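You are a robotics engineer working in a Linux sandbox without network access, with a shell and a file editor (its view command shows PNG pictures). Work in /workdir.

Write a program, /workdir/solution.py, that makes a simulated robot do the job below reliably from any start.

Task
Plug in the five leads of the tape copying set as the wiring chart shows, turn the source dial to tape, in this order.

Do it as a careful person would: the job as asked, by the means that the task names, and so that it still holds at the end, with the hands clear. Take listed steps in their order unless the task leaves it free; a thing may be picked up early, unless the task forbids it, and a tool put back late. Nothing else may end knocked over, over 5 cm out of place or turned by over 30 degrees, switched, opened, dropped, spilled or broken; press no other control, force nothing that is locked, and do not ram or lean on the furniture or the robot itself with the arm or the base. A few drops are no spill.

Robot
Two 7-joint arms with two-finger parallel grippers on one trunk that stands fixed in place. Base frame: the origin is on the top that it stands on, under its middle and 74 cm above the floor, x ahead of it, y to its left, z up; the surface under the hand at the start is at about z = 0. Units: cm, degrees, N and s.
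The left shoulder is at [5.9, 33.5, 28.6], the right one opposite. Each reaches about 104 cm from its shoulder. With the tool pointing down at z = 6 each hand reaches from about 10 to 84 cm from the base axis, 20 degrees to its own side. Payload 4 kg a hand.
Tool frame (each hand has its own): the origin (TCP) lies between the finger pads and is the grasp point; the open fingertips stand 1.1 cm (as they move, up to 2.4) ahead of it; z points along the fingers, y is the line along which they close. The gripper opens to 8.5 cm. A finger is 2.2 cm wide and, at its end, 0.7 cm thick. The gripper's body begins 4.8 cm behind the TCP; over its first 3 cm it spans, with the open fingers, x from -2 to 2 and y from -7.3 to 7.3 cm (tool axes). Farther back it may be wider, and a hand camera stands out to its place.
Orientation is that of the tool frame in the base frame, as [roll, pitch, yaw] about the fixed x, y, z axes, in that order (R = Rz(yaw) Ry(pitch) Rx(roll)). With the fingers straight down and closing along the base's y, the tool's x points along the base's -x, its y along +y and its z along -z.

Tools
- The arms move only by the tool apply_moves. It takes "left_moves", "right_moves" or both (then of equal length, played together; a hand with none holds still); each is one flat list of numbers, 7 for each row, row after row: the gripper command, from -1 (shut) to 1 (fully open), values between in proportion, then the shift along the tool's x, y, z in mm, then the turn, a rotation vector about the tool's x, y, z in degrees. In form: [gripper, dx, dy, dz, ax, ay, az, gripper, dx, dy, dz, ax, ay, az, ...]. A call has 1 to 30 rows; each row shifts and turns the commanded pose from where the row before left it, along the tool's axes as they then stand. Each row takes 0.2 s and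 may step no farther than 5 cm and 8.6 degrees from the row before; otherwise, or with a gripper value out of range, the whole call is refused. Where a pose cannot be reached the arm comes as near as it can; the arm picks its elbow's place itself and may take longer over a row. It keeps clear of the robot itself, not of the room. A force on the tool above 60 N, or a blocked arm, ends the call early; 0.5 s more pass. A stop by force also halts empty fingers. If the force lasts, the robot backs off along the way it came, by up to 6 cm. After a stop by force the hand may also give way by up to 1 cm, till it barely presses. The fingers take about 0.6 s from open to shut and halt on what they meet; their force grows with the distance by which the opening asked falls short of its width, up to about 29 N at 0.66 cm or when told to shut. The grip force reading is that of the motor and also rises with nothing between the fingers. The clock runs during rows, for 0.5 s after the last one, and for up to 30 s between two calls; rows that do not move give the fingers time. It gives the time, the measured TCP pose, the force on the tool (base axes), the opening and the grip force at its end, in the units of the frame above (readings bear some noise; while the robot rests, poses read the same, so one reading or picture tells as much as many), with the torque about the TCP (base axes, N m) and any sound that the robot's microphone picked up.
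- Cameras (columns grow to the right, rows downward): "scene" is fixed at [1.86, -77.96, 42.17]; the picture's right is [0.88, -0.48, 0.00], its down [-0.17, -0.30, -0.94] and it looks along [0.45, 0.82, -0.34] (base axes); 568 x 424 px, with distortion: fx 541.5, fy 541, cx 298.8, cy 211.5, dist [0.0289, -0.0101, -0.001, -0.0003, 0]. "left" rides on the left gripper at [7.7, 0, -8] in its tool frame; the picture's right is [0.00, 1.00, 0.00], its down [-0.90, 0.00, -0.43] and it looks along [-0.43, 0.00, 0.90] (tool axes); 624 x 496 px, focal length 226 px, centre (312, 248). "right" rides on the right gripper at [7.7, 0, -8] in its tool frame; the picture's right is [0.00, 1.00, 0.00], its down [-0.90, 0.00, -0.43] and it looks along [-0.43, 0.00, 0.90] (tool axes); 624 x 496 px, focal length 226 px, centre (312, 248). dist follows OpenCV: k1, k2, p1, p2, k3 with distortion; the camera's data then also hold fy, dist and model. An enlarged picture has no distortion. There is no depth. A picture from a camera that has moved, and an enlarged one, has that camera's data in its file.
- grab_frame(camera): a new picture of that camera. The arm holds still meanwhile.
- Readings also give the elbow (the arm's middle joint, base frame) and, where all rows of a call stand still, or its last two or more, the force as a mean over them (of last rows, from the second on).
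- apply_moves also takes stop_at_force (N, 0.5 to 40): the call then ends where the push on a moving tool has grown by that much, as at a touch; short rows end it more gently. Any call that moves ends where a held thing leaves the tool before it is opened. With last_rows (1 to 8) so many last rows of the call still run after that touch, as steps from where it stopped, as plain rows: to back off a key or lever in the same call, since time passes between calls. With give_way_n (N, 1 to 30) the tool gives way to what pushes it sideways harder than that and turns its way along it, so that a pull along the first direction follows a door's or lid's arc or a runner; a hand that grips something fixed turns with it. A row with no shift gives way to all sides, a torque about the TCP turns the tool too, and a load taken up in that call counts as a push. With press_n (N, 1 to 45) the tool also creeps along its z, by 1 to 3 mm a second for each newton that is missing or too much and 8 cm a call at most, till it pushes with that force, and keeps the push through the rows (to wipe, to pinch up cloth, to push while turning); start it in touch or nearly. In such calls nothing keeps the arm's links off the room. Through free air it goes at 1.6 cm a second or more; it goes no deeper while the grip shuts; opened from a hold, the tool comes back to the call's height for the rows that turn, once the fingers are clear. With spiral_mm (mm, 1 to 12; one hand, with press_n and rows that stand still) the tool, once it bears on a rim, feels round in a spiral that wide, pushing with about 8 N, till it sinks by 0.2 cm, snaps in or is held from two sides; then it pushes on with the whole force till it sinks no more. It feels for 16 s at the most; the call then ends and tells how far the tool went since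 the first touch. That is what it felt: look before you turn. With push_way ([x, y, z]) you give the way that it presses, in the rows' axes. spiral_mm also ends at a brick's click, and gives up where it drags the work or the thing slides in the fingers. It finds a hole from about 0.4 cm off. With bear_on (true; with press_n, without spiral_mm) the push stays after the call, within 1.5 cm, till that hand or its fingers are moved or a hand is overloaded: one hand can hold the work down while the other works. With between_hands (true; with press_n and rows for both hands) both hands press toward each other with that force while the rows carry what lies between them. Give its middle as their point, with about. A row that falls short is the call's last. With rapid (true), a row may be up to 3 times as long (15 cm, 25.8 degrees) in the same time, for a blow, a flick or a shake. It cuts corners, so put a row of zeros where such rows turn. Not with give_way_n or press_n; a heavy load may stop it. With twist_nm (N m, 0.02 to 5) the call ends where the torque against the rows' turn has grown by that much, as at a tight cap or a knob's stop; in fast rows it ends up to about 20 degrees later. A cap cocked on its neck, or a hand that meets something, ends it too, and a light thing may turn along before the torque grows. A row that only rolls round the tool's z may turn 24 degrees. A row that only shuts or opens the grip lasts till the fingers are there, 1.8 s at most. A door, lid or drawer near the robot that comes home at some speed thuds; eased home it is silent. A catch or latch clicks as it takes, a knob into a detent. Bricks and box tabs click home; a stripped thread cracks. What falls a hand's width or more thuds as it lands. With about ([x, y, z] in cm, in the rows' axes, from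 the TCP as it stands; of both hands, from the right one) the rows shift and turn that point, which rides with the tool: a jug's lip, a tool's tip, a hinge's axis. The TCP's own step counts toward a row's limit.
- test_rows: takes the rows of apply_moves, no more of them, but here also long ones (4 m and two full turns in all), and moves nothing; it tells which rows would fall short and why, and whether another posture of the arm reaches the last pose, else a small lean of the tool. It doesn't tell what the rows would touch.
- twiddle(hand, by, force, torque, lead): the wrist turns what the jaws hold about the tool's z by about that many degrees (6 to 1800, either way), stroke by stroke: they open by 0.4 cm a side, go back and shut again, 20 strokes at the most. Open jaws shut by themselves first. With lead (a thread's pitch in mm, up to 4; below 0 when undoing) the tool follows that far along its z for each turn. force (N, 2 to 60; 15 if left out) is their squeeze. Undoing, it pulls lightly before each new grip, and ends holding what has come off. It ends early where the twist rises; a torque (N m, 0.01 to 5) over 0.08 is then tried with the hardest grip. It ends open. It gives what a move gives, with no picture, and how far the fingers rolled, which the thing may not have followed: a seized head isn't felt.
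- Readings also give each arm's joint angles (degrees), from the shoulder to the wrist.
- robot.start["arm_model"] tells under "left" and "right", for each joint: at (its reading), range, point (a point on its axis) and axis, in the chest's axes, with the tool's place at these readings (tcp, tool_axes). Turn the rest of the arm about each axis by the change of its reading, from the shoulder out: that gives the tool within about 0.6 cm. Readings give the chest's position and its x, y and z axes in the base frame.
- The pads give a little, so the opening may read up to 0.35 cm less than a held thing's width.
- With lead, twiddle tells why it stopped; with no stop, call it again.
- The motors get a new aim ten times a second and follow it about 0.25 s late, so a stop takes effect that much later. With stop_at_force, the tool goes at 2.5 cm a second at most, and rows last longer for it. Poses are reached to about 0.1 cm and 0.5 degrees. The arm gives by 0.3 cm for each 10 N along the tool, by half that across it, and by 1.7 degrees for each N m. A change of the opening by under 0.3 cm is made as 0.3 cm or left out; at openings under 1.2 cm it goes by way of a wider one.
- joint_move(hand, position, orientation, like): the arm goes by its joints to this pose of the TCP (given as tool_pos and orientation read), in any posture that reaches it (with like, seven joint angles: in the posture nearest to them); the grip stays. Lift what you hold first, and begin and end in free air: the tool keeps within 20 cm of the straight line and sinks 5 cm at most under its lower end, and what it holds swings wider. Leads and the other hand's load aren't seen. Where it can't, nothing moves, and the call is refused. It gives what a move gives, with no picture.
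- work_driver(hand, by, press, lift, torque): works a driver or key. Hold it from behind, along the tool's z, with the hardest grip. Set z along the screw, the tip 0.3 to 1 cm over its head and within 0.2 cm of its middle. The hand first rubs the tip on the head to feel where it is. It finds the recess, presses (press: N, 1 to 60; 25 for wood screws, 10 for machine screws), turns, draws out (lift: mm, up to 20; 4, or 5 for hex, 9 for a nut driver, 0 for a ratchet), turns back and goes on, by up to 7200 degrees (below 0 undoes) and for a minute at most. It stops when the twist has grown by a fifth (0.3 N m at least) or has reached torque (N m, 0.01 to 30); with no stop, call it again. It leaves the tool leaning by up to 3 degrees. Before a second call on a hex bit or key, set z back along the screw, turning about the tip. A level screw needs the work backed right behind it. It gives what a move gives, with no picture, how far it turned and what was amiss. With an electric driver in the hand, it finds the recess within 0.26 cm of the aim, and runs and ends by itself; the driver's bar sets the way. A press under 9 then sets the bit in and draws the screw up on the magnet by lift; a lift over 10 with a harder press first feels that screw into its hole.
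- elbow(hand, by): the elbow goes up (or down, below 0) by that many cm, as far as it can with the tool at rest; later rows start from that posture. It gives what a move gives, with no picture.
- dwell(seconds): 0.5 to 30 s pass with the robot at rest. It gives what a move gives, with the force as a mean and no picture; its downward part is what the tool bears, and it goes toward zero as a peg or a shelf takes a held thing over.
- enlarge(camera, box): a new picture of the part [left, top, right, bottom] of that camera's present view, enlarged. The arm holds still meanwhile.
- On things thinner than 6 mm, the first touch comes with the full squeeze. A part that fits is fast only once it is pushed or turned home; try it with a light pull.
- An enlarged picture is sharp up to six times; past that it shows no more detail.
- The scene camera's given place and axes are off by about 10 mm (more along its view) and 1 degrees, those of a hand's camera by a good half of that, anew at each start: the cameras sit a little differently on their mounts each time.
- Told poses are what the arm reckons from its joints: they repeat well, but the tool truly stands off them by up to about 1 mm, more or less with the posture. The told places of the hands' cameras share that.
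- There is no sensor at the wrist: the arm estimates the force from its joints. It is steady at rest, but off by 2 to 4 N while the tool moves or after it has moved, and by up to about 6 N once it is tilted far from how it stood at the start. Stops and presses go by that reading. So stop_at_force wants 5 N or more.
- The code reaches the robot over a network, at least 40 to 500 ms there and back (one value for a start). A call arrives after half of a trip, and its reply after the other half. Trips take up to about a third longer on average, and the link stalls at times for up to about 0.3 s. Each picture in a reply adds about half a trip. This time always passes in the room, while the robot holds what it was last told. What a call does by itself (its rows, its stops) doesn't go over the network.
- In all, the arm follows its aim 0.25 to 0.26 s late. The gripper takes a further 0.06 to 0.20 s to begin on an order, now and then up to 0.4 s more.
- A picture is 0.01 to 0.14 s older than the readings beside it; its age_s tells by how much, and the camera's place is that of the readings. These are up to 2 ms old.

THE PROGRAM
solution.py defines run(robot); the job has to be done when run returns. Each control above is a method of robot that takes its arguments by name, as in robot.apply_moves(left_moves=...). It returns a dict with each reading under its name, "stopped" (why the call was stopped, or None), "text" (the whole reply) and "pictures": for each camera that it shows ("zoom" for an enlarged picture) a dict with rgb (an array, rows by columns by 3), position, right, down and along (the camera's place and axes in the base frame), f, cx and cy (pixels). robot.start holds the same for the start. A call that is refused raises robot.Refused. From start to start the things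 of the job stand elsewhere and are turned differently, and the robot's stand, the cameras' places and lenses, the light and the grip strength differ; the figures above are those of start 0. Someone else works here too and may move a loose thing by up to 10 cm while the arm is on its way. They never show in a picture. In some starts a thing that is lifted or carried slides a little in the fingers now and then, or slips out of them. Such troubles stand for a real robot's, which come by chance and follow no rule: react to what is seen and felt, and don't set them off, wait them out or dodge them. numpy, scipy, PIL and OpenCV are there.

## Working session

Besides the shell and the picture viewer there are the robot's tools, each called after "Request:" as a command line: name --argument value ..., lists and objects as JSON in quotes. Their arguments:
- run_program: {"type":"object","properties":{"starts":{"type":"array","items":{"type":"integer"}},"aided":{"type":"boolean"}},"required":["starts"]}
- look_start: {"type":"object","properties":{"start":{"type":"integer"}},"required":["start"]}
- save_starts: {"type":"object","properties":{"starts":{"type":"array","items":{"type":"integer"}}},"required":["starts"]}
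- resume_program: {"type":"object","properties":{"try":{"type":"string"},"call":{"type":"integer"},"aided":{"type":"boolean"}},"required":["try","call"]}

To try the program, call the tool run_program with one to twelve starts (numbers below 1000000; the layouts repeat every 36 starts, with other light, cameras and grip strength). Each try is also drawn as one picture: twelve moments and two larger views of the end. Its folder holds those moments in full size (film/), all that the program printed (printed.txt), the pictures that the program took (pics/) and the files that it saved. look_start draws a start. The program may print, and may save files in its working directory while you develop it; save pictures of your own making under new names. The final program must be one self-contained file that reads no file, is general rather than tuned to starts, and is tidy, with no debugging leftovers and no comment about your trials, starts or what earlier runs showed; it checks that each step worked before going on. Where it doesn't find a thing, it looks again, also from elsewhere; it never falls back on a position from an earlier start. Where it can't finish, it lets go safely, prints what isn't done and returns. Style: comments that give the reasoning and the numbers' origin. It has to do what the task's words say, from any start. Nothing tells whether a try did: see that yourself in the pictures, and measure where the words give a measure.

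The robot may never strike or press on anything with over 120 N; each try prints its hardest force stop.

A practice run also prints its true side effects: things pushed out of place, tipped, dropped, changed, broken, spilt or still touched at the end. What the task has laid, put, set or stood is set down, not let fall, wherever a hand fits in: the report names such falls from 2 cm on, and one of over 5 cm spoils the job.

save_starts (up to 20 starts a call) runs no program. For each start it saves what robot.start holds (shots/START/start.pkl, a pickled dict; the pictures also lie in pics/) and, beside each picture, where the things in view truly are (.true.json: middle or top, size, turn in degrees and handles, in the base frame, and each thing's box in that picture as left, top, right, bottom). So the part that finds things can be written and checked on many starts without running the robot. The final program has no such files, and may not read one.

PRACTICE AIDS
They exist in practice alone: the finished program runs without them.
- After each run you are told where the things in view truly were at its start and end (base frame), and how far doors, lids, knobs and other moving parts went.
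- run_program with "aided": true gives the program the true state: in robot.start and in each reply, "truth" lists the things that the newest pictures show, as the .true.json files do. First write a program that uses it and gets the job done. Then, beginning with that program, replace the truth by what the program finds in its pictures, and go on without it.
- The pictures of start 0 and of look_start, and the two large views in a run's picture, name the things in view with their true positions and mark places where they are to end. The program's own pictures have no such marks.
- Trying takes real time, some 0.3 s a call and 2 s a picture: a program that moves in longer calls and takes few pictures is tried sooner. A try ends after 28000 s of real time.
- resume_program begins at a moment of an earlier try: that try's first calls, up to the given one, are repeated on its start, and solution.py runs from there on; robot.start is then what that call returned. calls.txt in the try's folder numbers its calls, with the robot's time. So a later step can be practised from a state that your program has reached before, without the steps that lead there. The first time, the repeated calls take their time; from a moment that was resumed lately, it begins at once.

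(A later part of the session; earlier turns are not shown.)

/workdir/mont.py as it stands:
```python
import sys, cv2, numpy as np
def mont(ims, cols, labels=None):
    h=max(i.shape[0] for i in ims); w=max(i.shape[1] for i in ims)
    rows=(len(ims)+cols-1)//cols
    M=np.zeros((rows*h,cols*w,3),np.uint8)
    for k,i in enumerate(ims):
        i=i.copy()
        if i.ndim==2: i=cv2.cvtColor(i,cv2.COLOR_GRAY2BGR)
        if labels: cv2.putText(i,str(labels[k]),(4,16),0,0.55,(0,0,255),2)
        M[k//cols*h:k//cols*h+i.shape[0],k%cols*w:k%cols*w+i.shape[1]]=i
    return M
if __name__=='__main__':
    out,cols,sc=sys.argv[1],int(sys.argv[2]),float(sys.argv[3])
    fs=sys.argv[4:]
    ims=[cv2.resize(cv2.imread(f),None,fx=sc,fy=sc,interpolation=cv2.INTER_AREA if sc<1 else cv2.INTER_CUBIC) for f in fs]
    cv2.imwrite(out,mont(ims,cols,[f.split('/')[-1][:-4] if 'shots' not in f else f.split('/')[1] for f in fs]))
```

View /workdir/v/lay0.png

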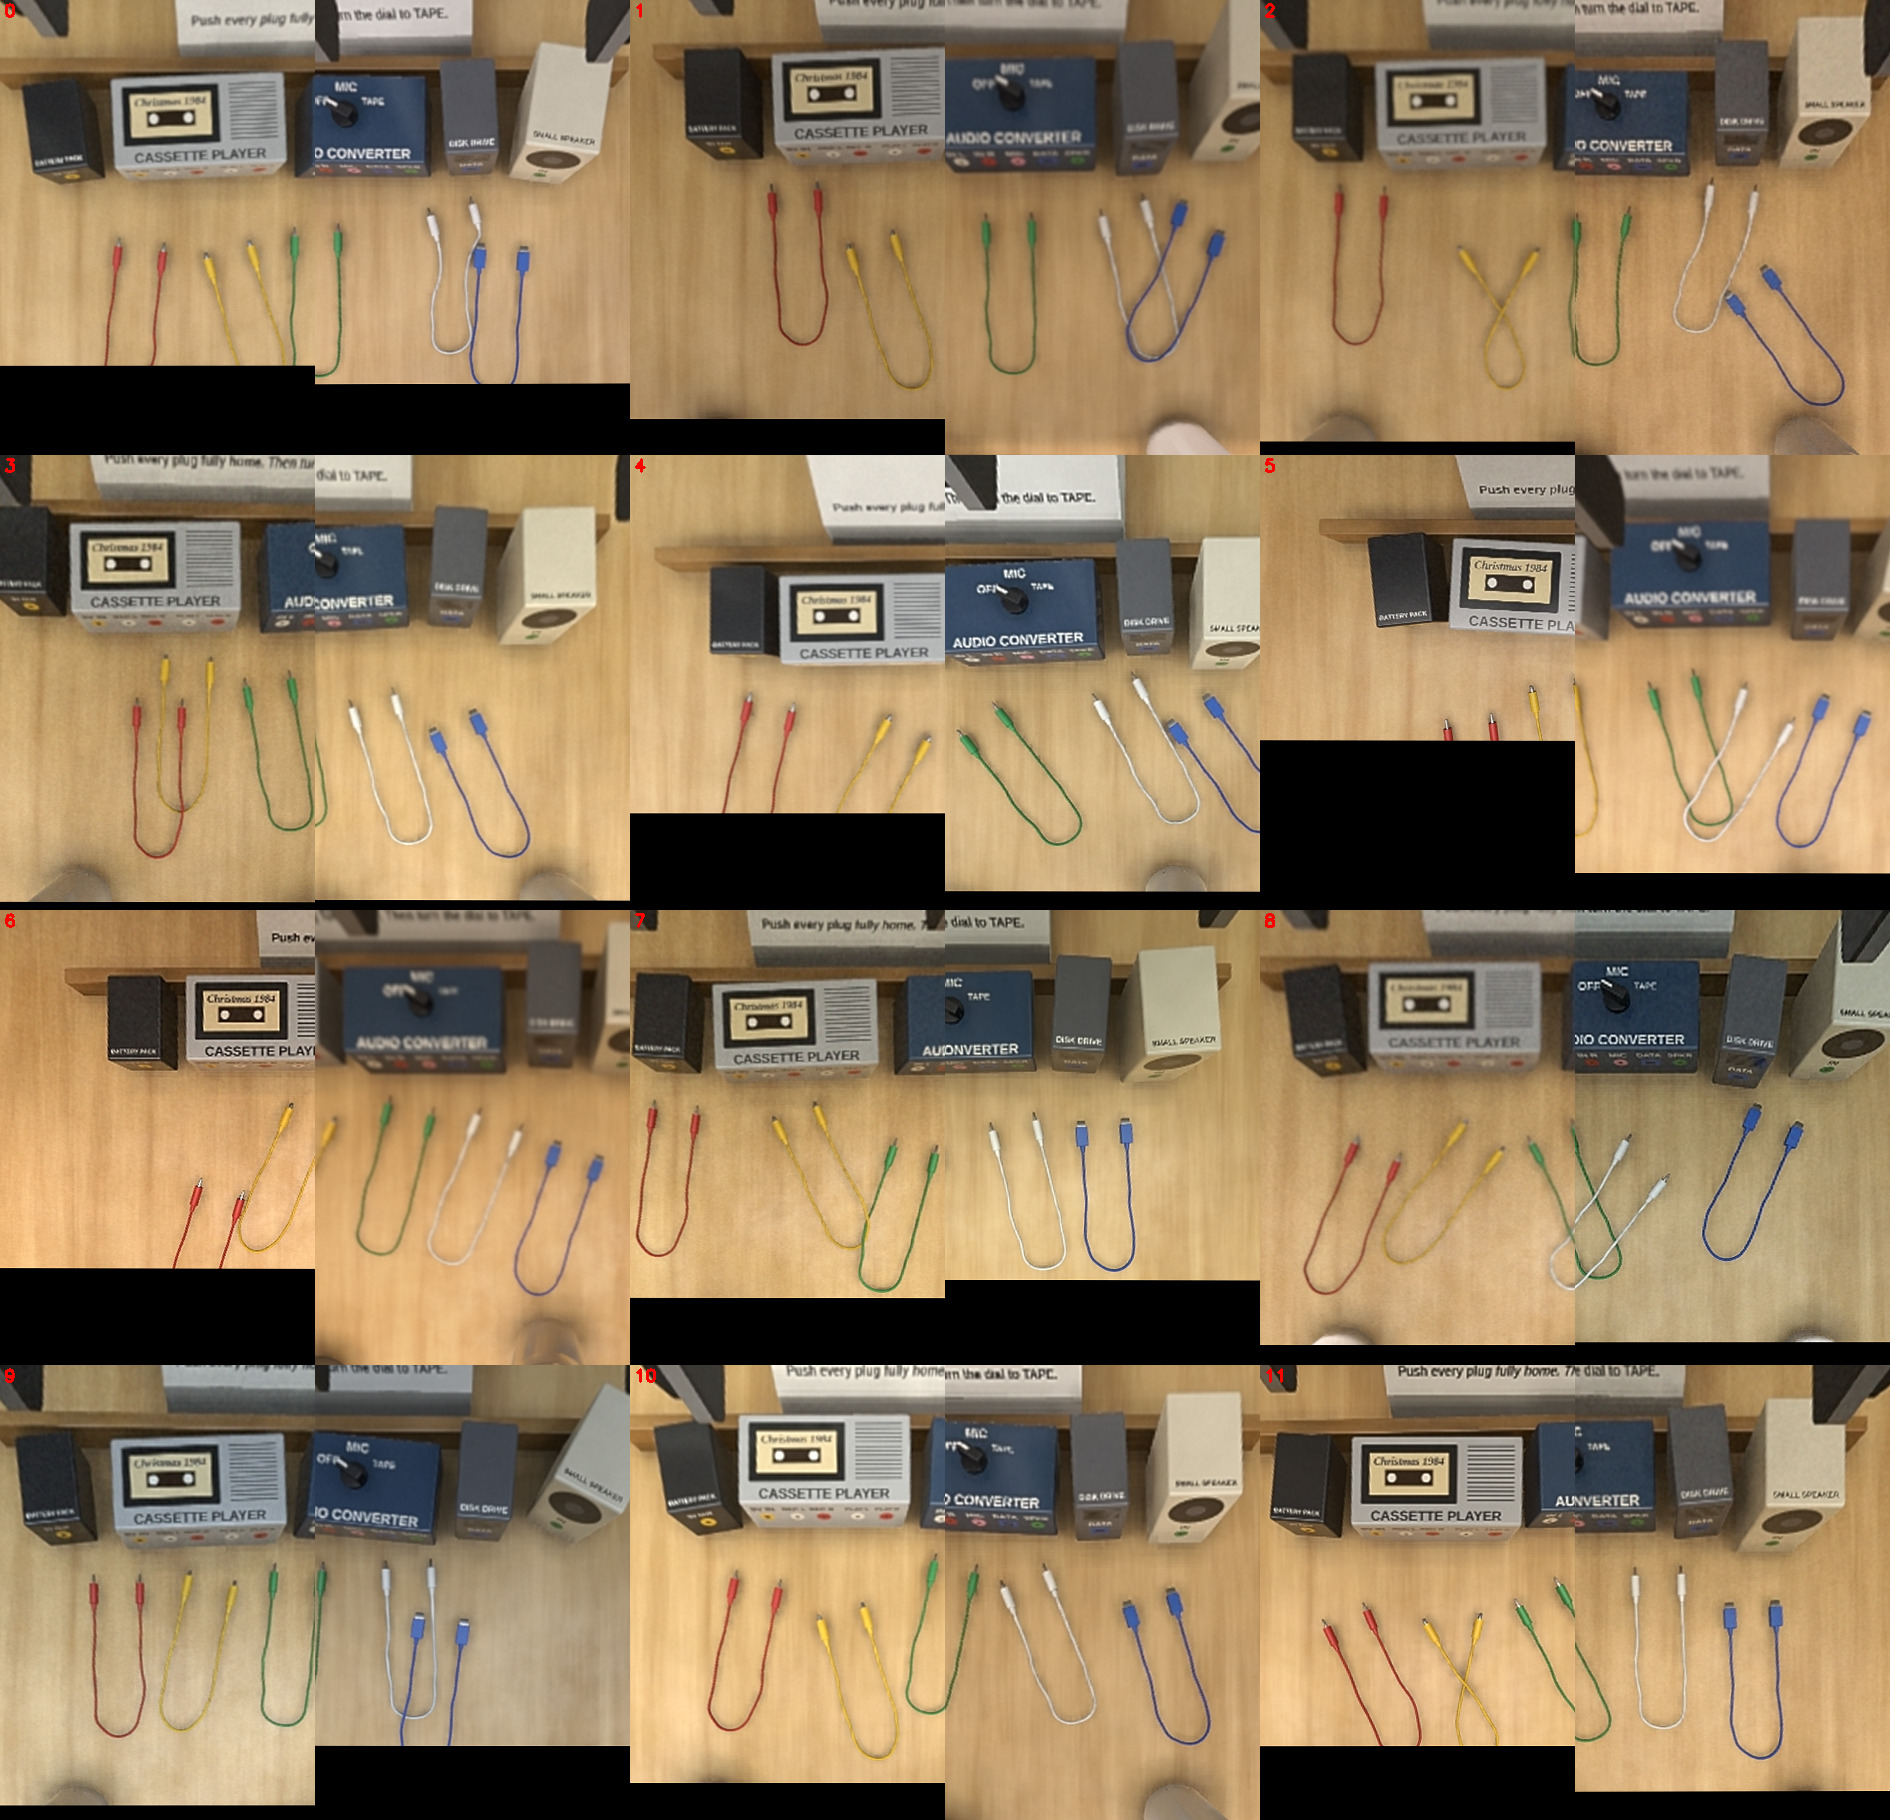

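View /workdir/v/lay1.png

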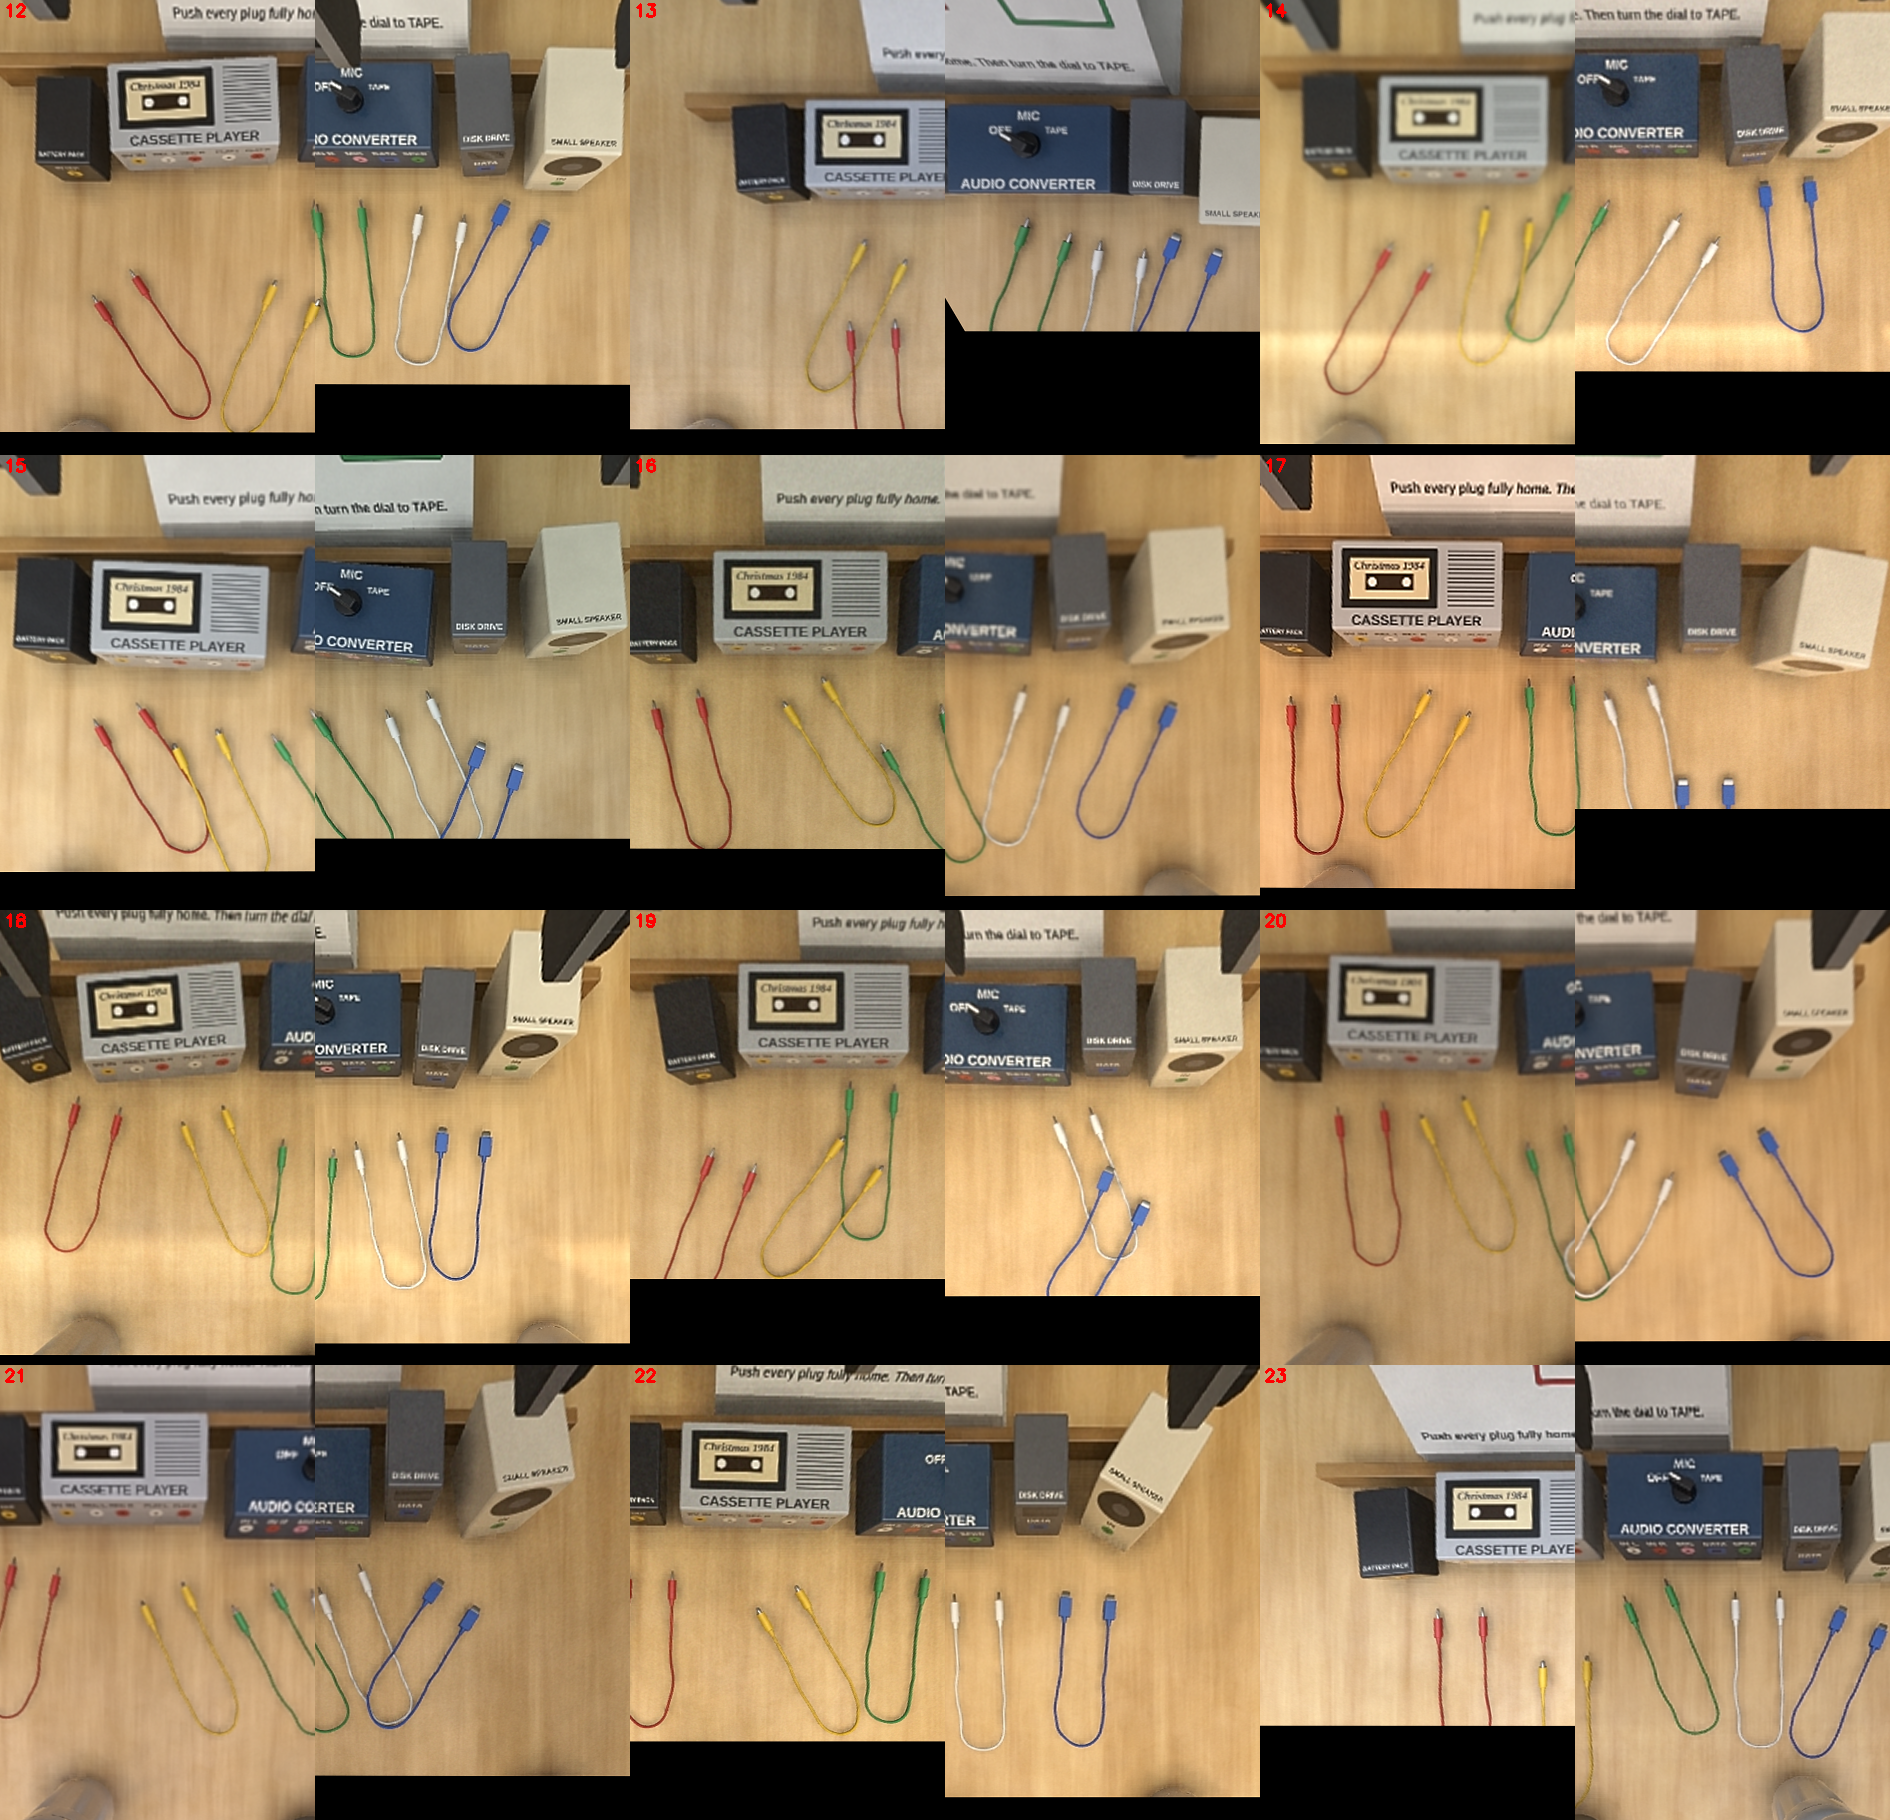

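View /workdir/v/lay2.png

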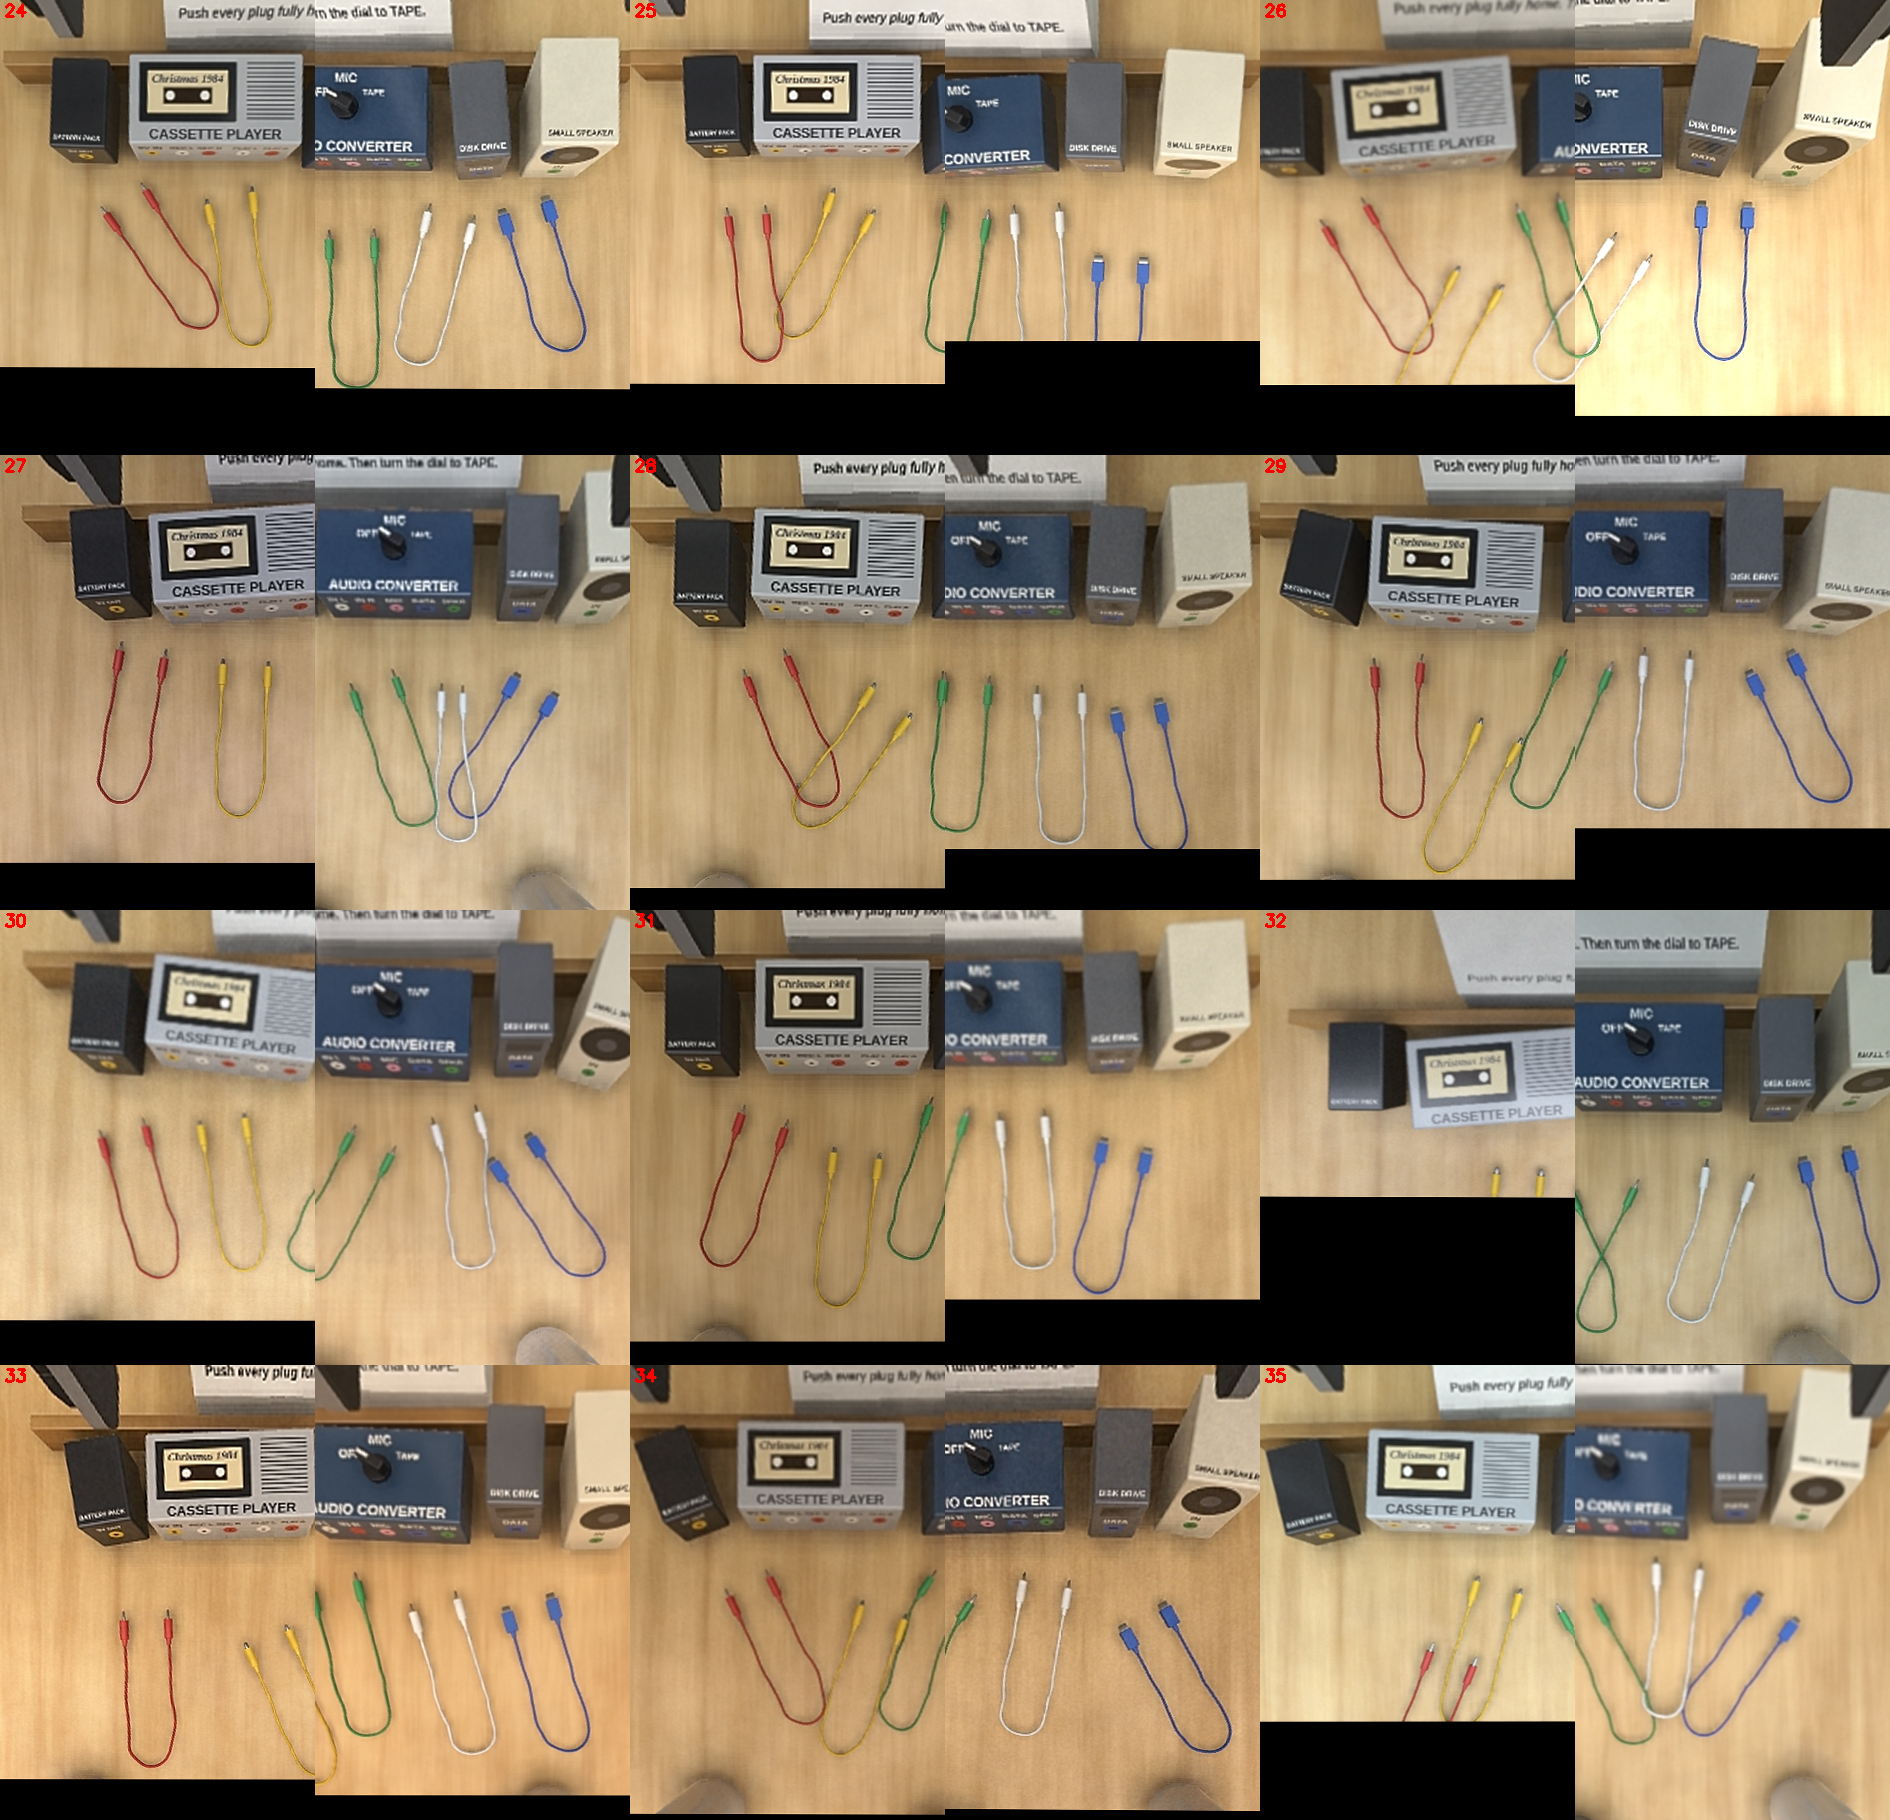

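```bash
cd /workdir; cat > explib.py <<'E'
import numpy as np, pickle, cv2, time
from scipy.spatial.transform import Rotation as Rot
def pose(r,h):
    return np.array(r[h+'_tool_pos'],float), Rot.from_euler('xyz',r[h+'_orientation'],degrees=True).as_matrix()
def ori(tilt=0,yaw=0,roll=0):
    D=np.diag([-1.,1,-1])
    return Rot.from_euler('z',yaw,degrees=True).as_matrix()@Rot.from_euler('x',roll,degrees=True).as_matrix()@Rot.from_euler('y',-tilt,degrees=True).as_matrix()@D
class B:
    def __init__(s,robot):
        s.r=robot; s.last=robot.start; s.g={'left':1.,'right':1.}; s.log=[]
        s.cmd={h:pose(s.last,h) for h in ('left','right')}
    def rows(s,h,p,R,step=4.5,n=None):
        p0,R0=s.cmd[h]
        rv=Rot.from_matrix(R0.T@R).as_rotvec()
        n=n or max(1,int(np.ceil(max(np.linalg.norm(p-p0)/step,np.degrees(np.linalg.norm(rv))/8))))
        out=[];Rk=R0
        for k in range(n):
            out+=[s.g[h],*(Rk.T@(p-p0)/n*10),*np.degrees(rv/n)]
            Rk=Rk@Rot.from_rotvec(rv/n).as_matrix()
        return [float(x) for x in out]
    def go(s,h,p,R,g=None,step=4.5,n=None,sync=False,**kw):
        p=np.array(p,float)
        if g is not None: s.g[h]=g
        if sync: s.cmd[h]=pose(s.last,h)
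        t=time.time()
        s.last=s.r.apply_moves(**{h+'_moves':s.rows(h,p,R,step,n)},**kw)
        s.cmd[h]=(p,R)
        q,Q=pose(s.last,h)
        print('go',h,np.round(p,2),'err',np.round(q-p,2),np.round(np.degrees(Rot.from_matrix(Q@R.T).as_rotvec()),2),'F',s.last[h+'_contact_force'],'gap',s.last[h+'_finger_gap'],s.last['stopped'],list(s.last.get('pictures',{})),'t',s.last['time'],round(time.time()-t,1))
        return s.last
    def keep(s,name,r):
        s.log.append((name,{k:v for k,v in r.items()}))
    def save(s):
        pickle.dump(s.log,open('log.pkl','wb'))
E
cat explib.py > solution.py; cat >> solution.py <<'E'
def run(robot):
    b=B(robot)
    r=b.go('left',[30,35,30],ori(0))
    print(r['text'])
    r=b.go('right',[36,-7,32],ori(45))
    b.keep('chart',r)
    r=robot.grab_frame(camera='right'); b.keep('chart',r); print(r['text']); print(r.keys())
    r=robot.enlarge(camera='right',box=[162,60,462,300]); b.keep('chartz',r); print(r['text']); print({k:(v if k!='rgb' else v.shape) for k,v in r['pictures']['zoom'].items()})
    for y in (-29,-20,-7,12,25):
        r=b.go('right',[38,y,9],ori(20),g=-1)
        b.keep('front',r)
        r=robot.enlarge(camera='right',box=[162,100,462,340]); b.keep('frontz',r)
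    for x,y in ((33,15.4),(36,3.3),(38,-17),(33,-24)):
        r=b.go('right',[x,y,6],ori(0),g=0)
        b.keep('plug',r)
        r=robot.enlarge(camera='right',box=[232,140,392,268]); b.keep('plugz',r)
    b.go('right',[33,-24,25],ori(0),g=0)
    b.save()
E
```

```text
(no output)
```

Request:
run_program --starts '[0]' --aided true

```text
start 0: the program ran to its end; ended at 27 s after 23 calls; force stops 0; side effects: none; picture: runs/003_start0/film.png
truly, at the start (base frame, cm): red lead middle [22.2, 26.8, 0.3]; red plug middle [34.3, 28.5, 0.6], turned -97.0 degrees; red plug middle [33.6, 22.2, 0.6], turned -97.0 degrees; yellow lead middle [22.0, 9.1, 0.3]; yellow plug middle [32.3, 15.4, 0.6], turned -74.0 degrees; yellow plug middle [34.1, 9.2, 0.6], turned -74.0 degrees; green lead middle [23.7, 0.2, 0.3]; green plug middle [35.6, 3.3, 0.6], turned -90.0 degrees; green plug middle [35.6, -3.1, 0.6], turned -90.0 degrees; white lead middle [27.1, -20.0, 0.2]; white plug middle [37.9, -17.0, 0.6], turned -75.0 degrees; white plug middle [39.5, -23.2, 0.6], turned -75.0 degrees; blue lead middle [21.0, -26.3, 0.3]; blue plug middle [32.8, -23.9, 0.5], turned -94.0 degrees; blue plug middle [32.3, -30.3, 0.5], turned -94.0 degrees; source dial middle [50.8, -6.9, 8.1], turned to 0.0 degrees (shut 0.0, open 120.0)
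truly, at the end (base frame, cm): red lead middle [22.2, 26.8, 0.3]; red plug middle [34.3, 28.5, 0.6], turned -97.0 degrees; red plug middle [33.6, 22.2, 0.6], turned -97.0 degrees; yellow lead middle [22.0, 9.1, 0.3]; yellow plug middle [32.3, 15.4, 0.6], turned -74.0 degrees; yellow plug middle [34.1, 9.2, 0.6], turned -74.0 degrees; green lead middle [23.7, 0.2, 0.3]; green plug middle [35.6, 3.3, 0.6], turned -90.0 degrees; green plug middle [35.6, -3.1, 0.6], turned -90.0 degrees; white lead middle [27.1, -20.0, 0.2]; white plug middle [37.9, -17.0, 0.6], turned -75.0 degrees; white plug middle [39.5, -23.2, 0.6], turned -75.0 degrees; blue lead middle [21.0, -26.3, 0.3]; blue plug middle [32.8, -23.9, 0.5], turned -94.0 degrees; blue plug middle [32.3, -30.3, 0.5], turned -94.0 degrees; source dial middle [50.8, -6.9, 8.1], turned to 0.0 degrees (shut 0.0, open 120.0)
truly, parts that move: source dial turns from 0 (shut) to 120 (open) degrees: 0 at the start, 0 to 0 on the way, 0 at the end
go left [30. 35. 30.] err [ 0.    0.02 -0.02] [-0.2 -0.1 -0. ] F [0.1, -0.7, -0.5] gap 8.52 None [] t 3.1 1.9
time: 3.1
left_tool_pos: [30.0, 35.02, 29.98]
left_orientation: [-179.8, 0.1, -180.0]
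left_contact_force: [0.1, -0.7, -0.5]
left_moment: [0.12, -0.11, 0.03]
left_finger_gap: 8.52
left_grasp_force: 0.0
left_joint angles: [35.9, -11.3, 33.8, 116.3, 6.4, 73.1, 175.6]
left_elbow: [-0.01, 38.2, 69.88]
right_tool_pos: [40.62, -21.72, 35.81]
right_orientation: [179.8, 0.1, -179.9]
right_contact_force: [-0.1, 0.2, 0.1]
right_moment: [-0.02, 0.0, -0.02]
right_finger_gap: 8.52
right_grasp_force: 0.0
right_joint angles: [-38.4, 27.1, -86.7, 88.0, 27.0, 90.1, 132.4]
right_elbow: [19.91, -45.5, 66.3]
left joints allow a turn about the tool's z of: [0.0, -360.0]
chest position: [0.0, 0.01, 28.59]
chest axes: [[1.0, 0.0, 0.0], [0.0, 1.0, 0.0], [0.0, 0.0, 1.0]]
go right [36. -7. 32.] err [-0.07  0.06 -0.1 ] [0.07 0.1  0.07] F [0.3, -1.9, -1.8] gap 8.52 None [] t 5.3 1.3
taken
dict_keys(['stopped', 'text', 'taken', 'truth', 'pictures'])
2.07 times; it has an f, cx and cy of its own
{'position': array([24.87, -6.96, 32.21]), 'right': array([-0.0014,  1.    ,  0.0019]), 'down': array([ 0.3373, -0.0014,  0.9414]), 'along': array([ 0.9414,  0.0019, -0.3373]), 'f': 467.8, 'cx': 312.0, 'cy': 388.5, 'age_s': 0.02, 'rgb': (496, 624, 3)}
go right [ 38. -29.   9.] err [-0.14  2.79  2.93] [ 0.  -2.7 -0. ] F [-1.2, -0.4, -0.4] gap 0.0 None [] t 9.5 2.4
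go right [ 38. -20.   9.] err [-0.16  2.8   2.93] [-0.19 -2.6  -0.17] F [-0.3, -2.5, -1.6] gap 0.0 None [] t 11.1 1.0
go right [38. -7.  9.] err [-0.08  2.68  2.88] [-0.1  -2.6  -0.14] F [0.8, -0.6, -1.9] gap 0.0 None [] t 13.5 1.5
go right [38. 12.  9.] err [-0.1   2.73  2.8 ] [-0.28 -2.5  -0.21] F [-0.7, -2.3, -1.3] gap 0.0 None [] t 15.5 1.4
go right [38. 25.  9.] err [-0.05 -1.51  2.77] [-0.1  -2.6  -0.14] F [-1.0, -2.5, -0.9] gap 0.0 None [] t 18.0 1.7
go right [33.  15.4  6. ] err [ 0.04 -1.47  2.62] [-0.1 -2.7 -0.2] F [0.9, -0.9, -0.4] gap 4.24 None [] t 19.8 1.1
go right [36.   3.3  6. ] err [ 0.04 -1.46  2.75] [ 0.1 -2.7 -0.2] F [-0.9, -0.3, -1.1] gap 4.24 None [] t 21.4 0.9
go right [ 38. -17.   6.] err [-0.01 -1.5   2.93] [-0.  -2.8 -0.2] F [-0.1, 0.0, -0.2] gap 4.24 None [] t 23.5 1.3
go right [ 33. -24.   6.] err [-0.02 -1.45  2.68] [-0.1 -2.9 -0.1] F [0.4, -0.5, -1.8] gap 4.24 None [] t 24.9 0.7
go right [ 33. -24.  25.] err [-0.96 -1.42  2.69] [-0.21 -2.9  -0.21] F [0.5, -1.9, -1.8] gap 4.24 None [] t 26.9 1.2
```

```bash
cd /workdir; ls runs/003_start0 runs/003_start0/pics; cat runs/003_start0/calls.txt | cut -c1-200| head -30; python3 -c "
import pickle
L=pickle.load(open('runs/003_start0/log.pkl','rb'))
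print(L[3][1]['text'])
print(L[11][1]['text'][-600:])
"; python3 mont.py v/a.png 3 1 $(ls runs/003_start0/pics/*zoom.png | head -6)
```

```text
runs/003_start0:
calls.txt
film
film.png
log.pkl
pics
printed.txt
solution.py

runs/003_start0/pics:
000_left.json
000_left.png
000_right.json
000_right.png
000_scene.json
000_scene.png
004_right.json
004_right.png
005_zoom.json
005_zoom.png
007_zoom.json
007_zoom.png
010_zoom.json
010_zoom.png
012_zoom.json
012_zoom.png
014_zoom.json
014_zoom.png
017_zoom.json
017_zoom.png
019_zoom.json
019_zoom.png
021_zoom.json
021_zoom.png
024_zoom.json
024_zoom.png
026_zoom.json
026_zoom.png
1 3.1 s apply_moves
2 5.3 s apply_moves
3 5.5 s grab_frame
4 5.8 s enlarge
5 9.5 s apply_moves
6 9.7 s enlarge
7 11.1 s apply_moves
8 11.3 s enlarge
9 13.5 s apply_moves
10 13.7 s enlarge
11 15.5 s apply_moves
12 15.8 s enlarge
13 18.0 s apply_moves
14 18.2 s enlarge
15 19.8 s apply_moves
16 20.0 s enlarge
17 21.4 s apply_moves
18 21.6 s enlarge
19 23.5 s apply_moves
20 23.7 s enlarge
21 24.9 s apply_moves
22 25.1 s enlarge
23 26.9 s apply_moves
time: 9.5
left_tool_pos: [30.0, 35.02, 29.97]
left_orientation: [-180.0, 0.1, -180.0]
left_contact_force: [0.2, -0.1, -0.8]
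left_moment: [0.04, -0.07, 0.02]
left_finger_gap: 8.52
left_grasp_force: 0.0
left_joint angles: [35.7, -11.2, 33.5, 116.3, 6.4, 73.2, 175.4]
left_elbow: [0.02, 38.1, 69.89]
right_tool_pos: [37.86, -26.21, 11.93]
right_orientation: [180.0, 22.7, 180.0]
right_contact_force: [-1.2, -0.4, -0.4]
right_moment: [-0.08, -0.29, 0.2]
right_finger_gap: 0.0
right_grasp_force: 23.7
right_joint angles: [-153.1, -13.1, -162.5, 145.0, 25.7, 0.2, 143.8]
right_elbow: [13.9, -27.0, 69.51]
right hand out of reach, approached as far as the arm can: row 8 (row 8: joint 4 at its end (1 is at the shoulder); short by 4.1 cm and 3.0 degrees)
right joints allow a turn about the tool's z of: [360.0, -180.0]
chest position: [0.0, 0.01, 28.59]
chest axes: [[1.0, 0.0, 0.0], [0.0, 1.0, 0.0], [0.0, 0.0, 1.0]]
9]
right_tool_pos: [37.95, 23.49, 11.77]
right_orientation: [-179.9, 22.6, 179.9]
right_contact_force: [-1.0, -2.5, -0.9]
right_moment: [0.3, -0.21, 0.3]
right_finger_gap: 0.0
right_grasp_force: 23.6
right_joint angles: [-99.2, -52.5, -153.3, 67.6, -0.4, 53.4, 114.6]
right_elbow: [9.7, 0.39, 53.9]
right hand out of reach, approached as far as the arm can: row 3 (row 3: the arm would meet the other arm; short by 4.2 cm and 0.0 degrees)
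right joints allow a turn about the tool's z of: [10.0, -70.0]
chest position: [0.0, 0.01, 28.59]
chest axes: [[1.0, 0.0, 0.0], [0.0, 1.0, 0.0], [0.0, 0.0, 1.0]]
```

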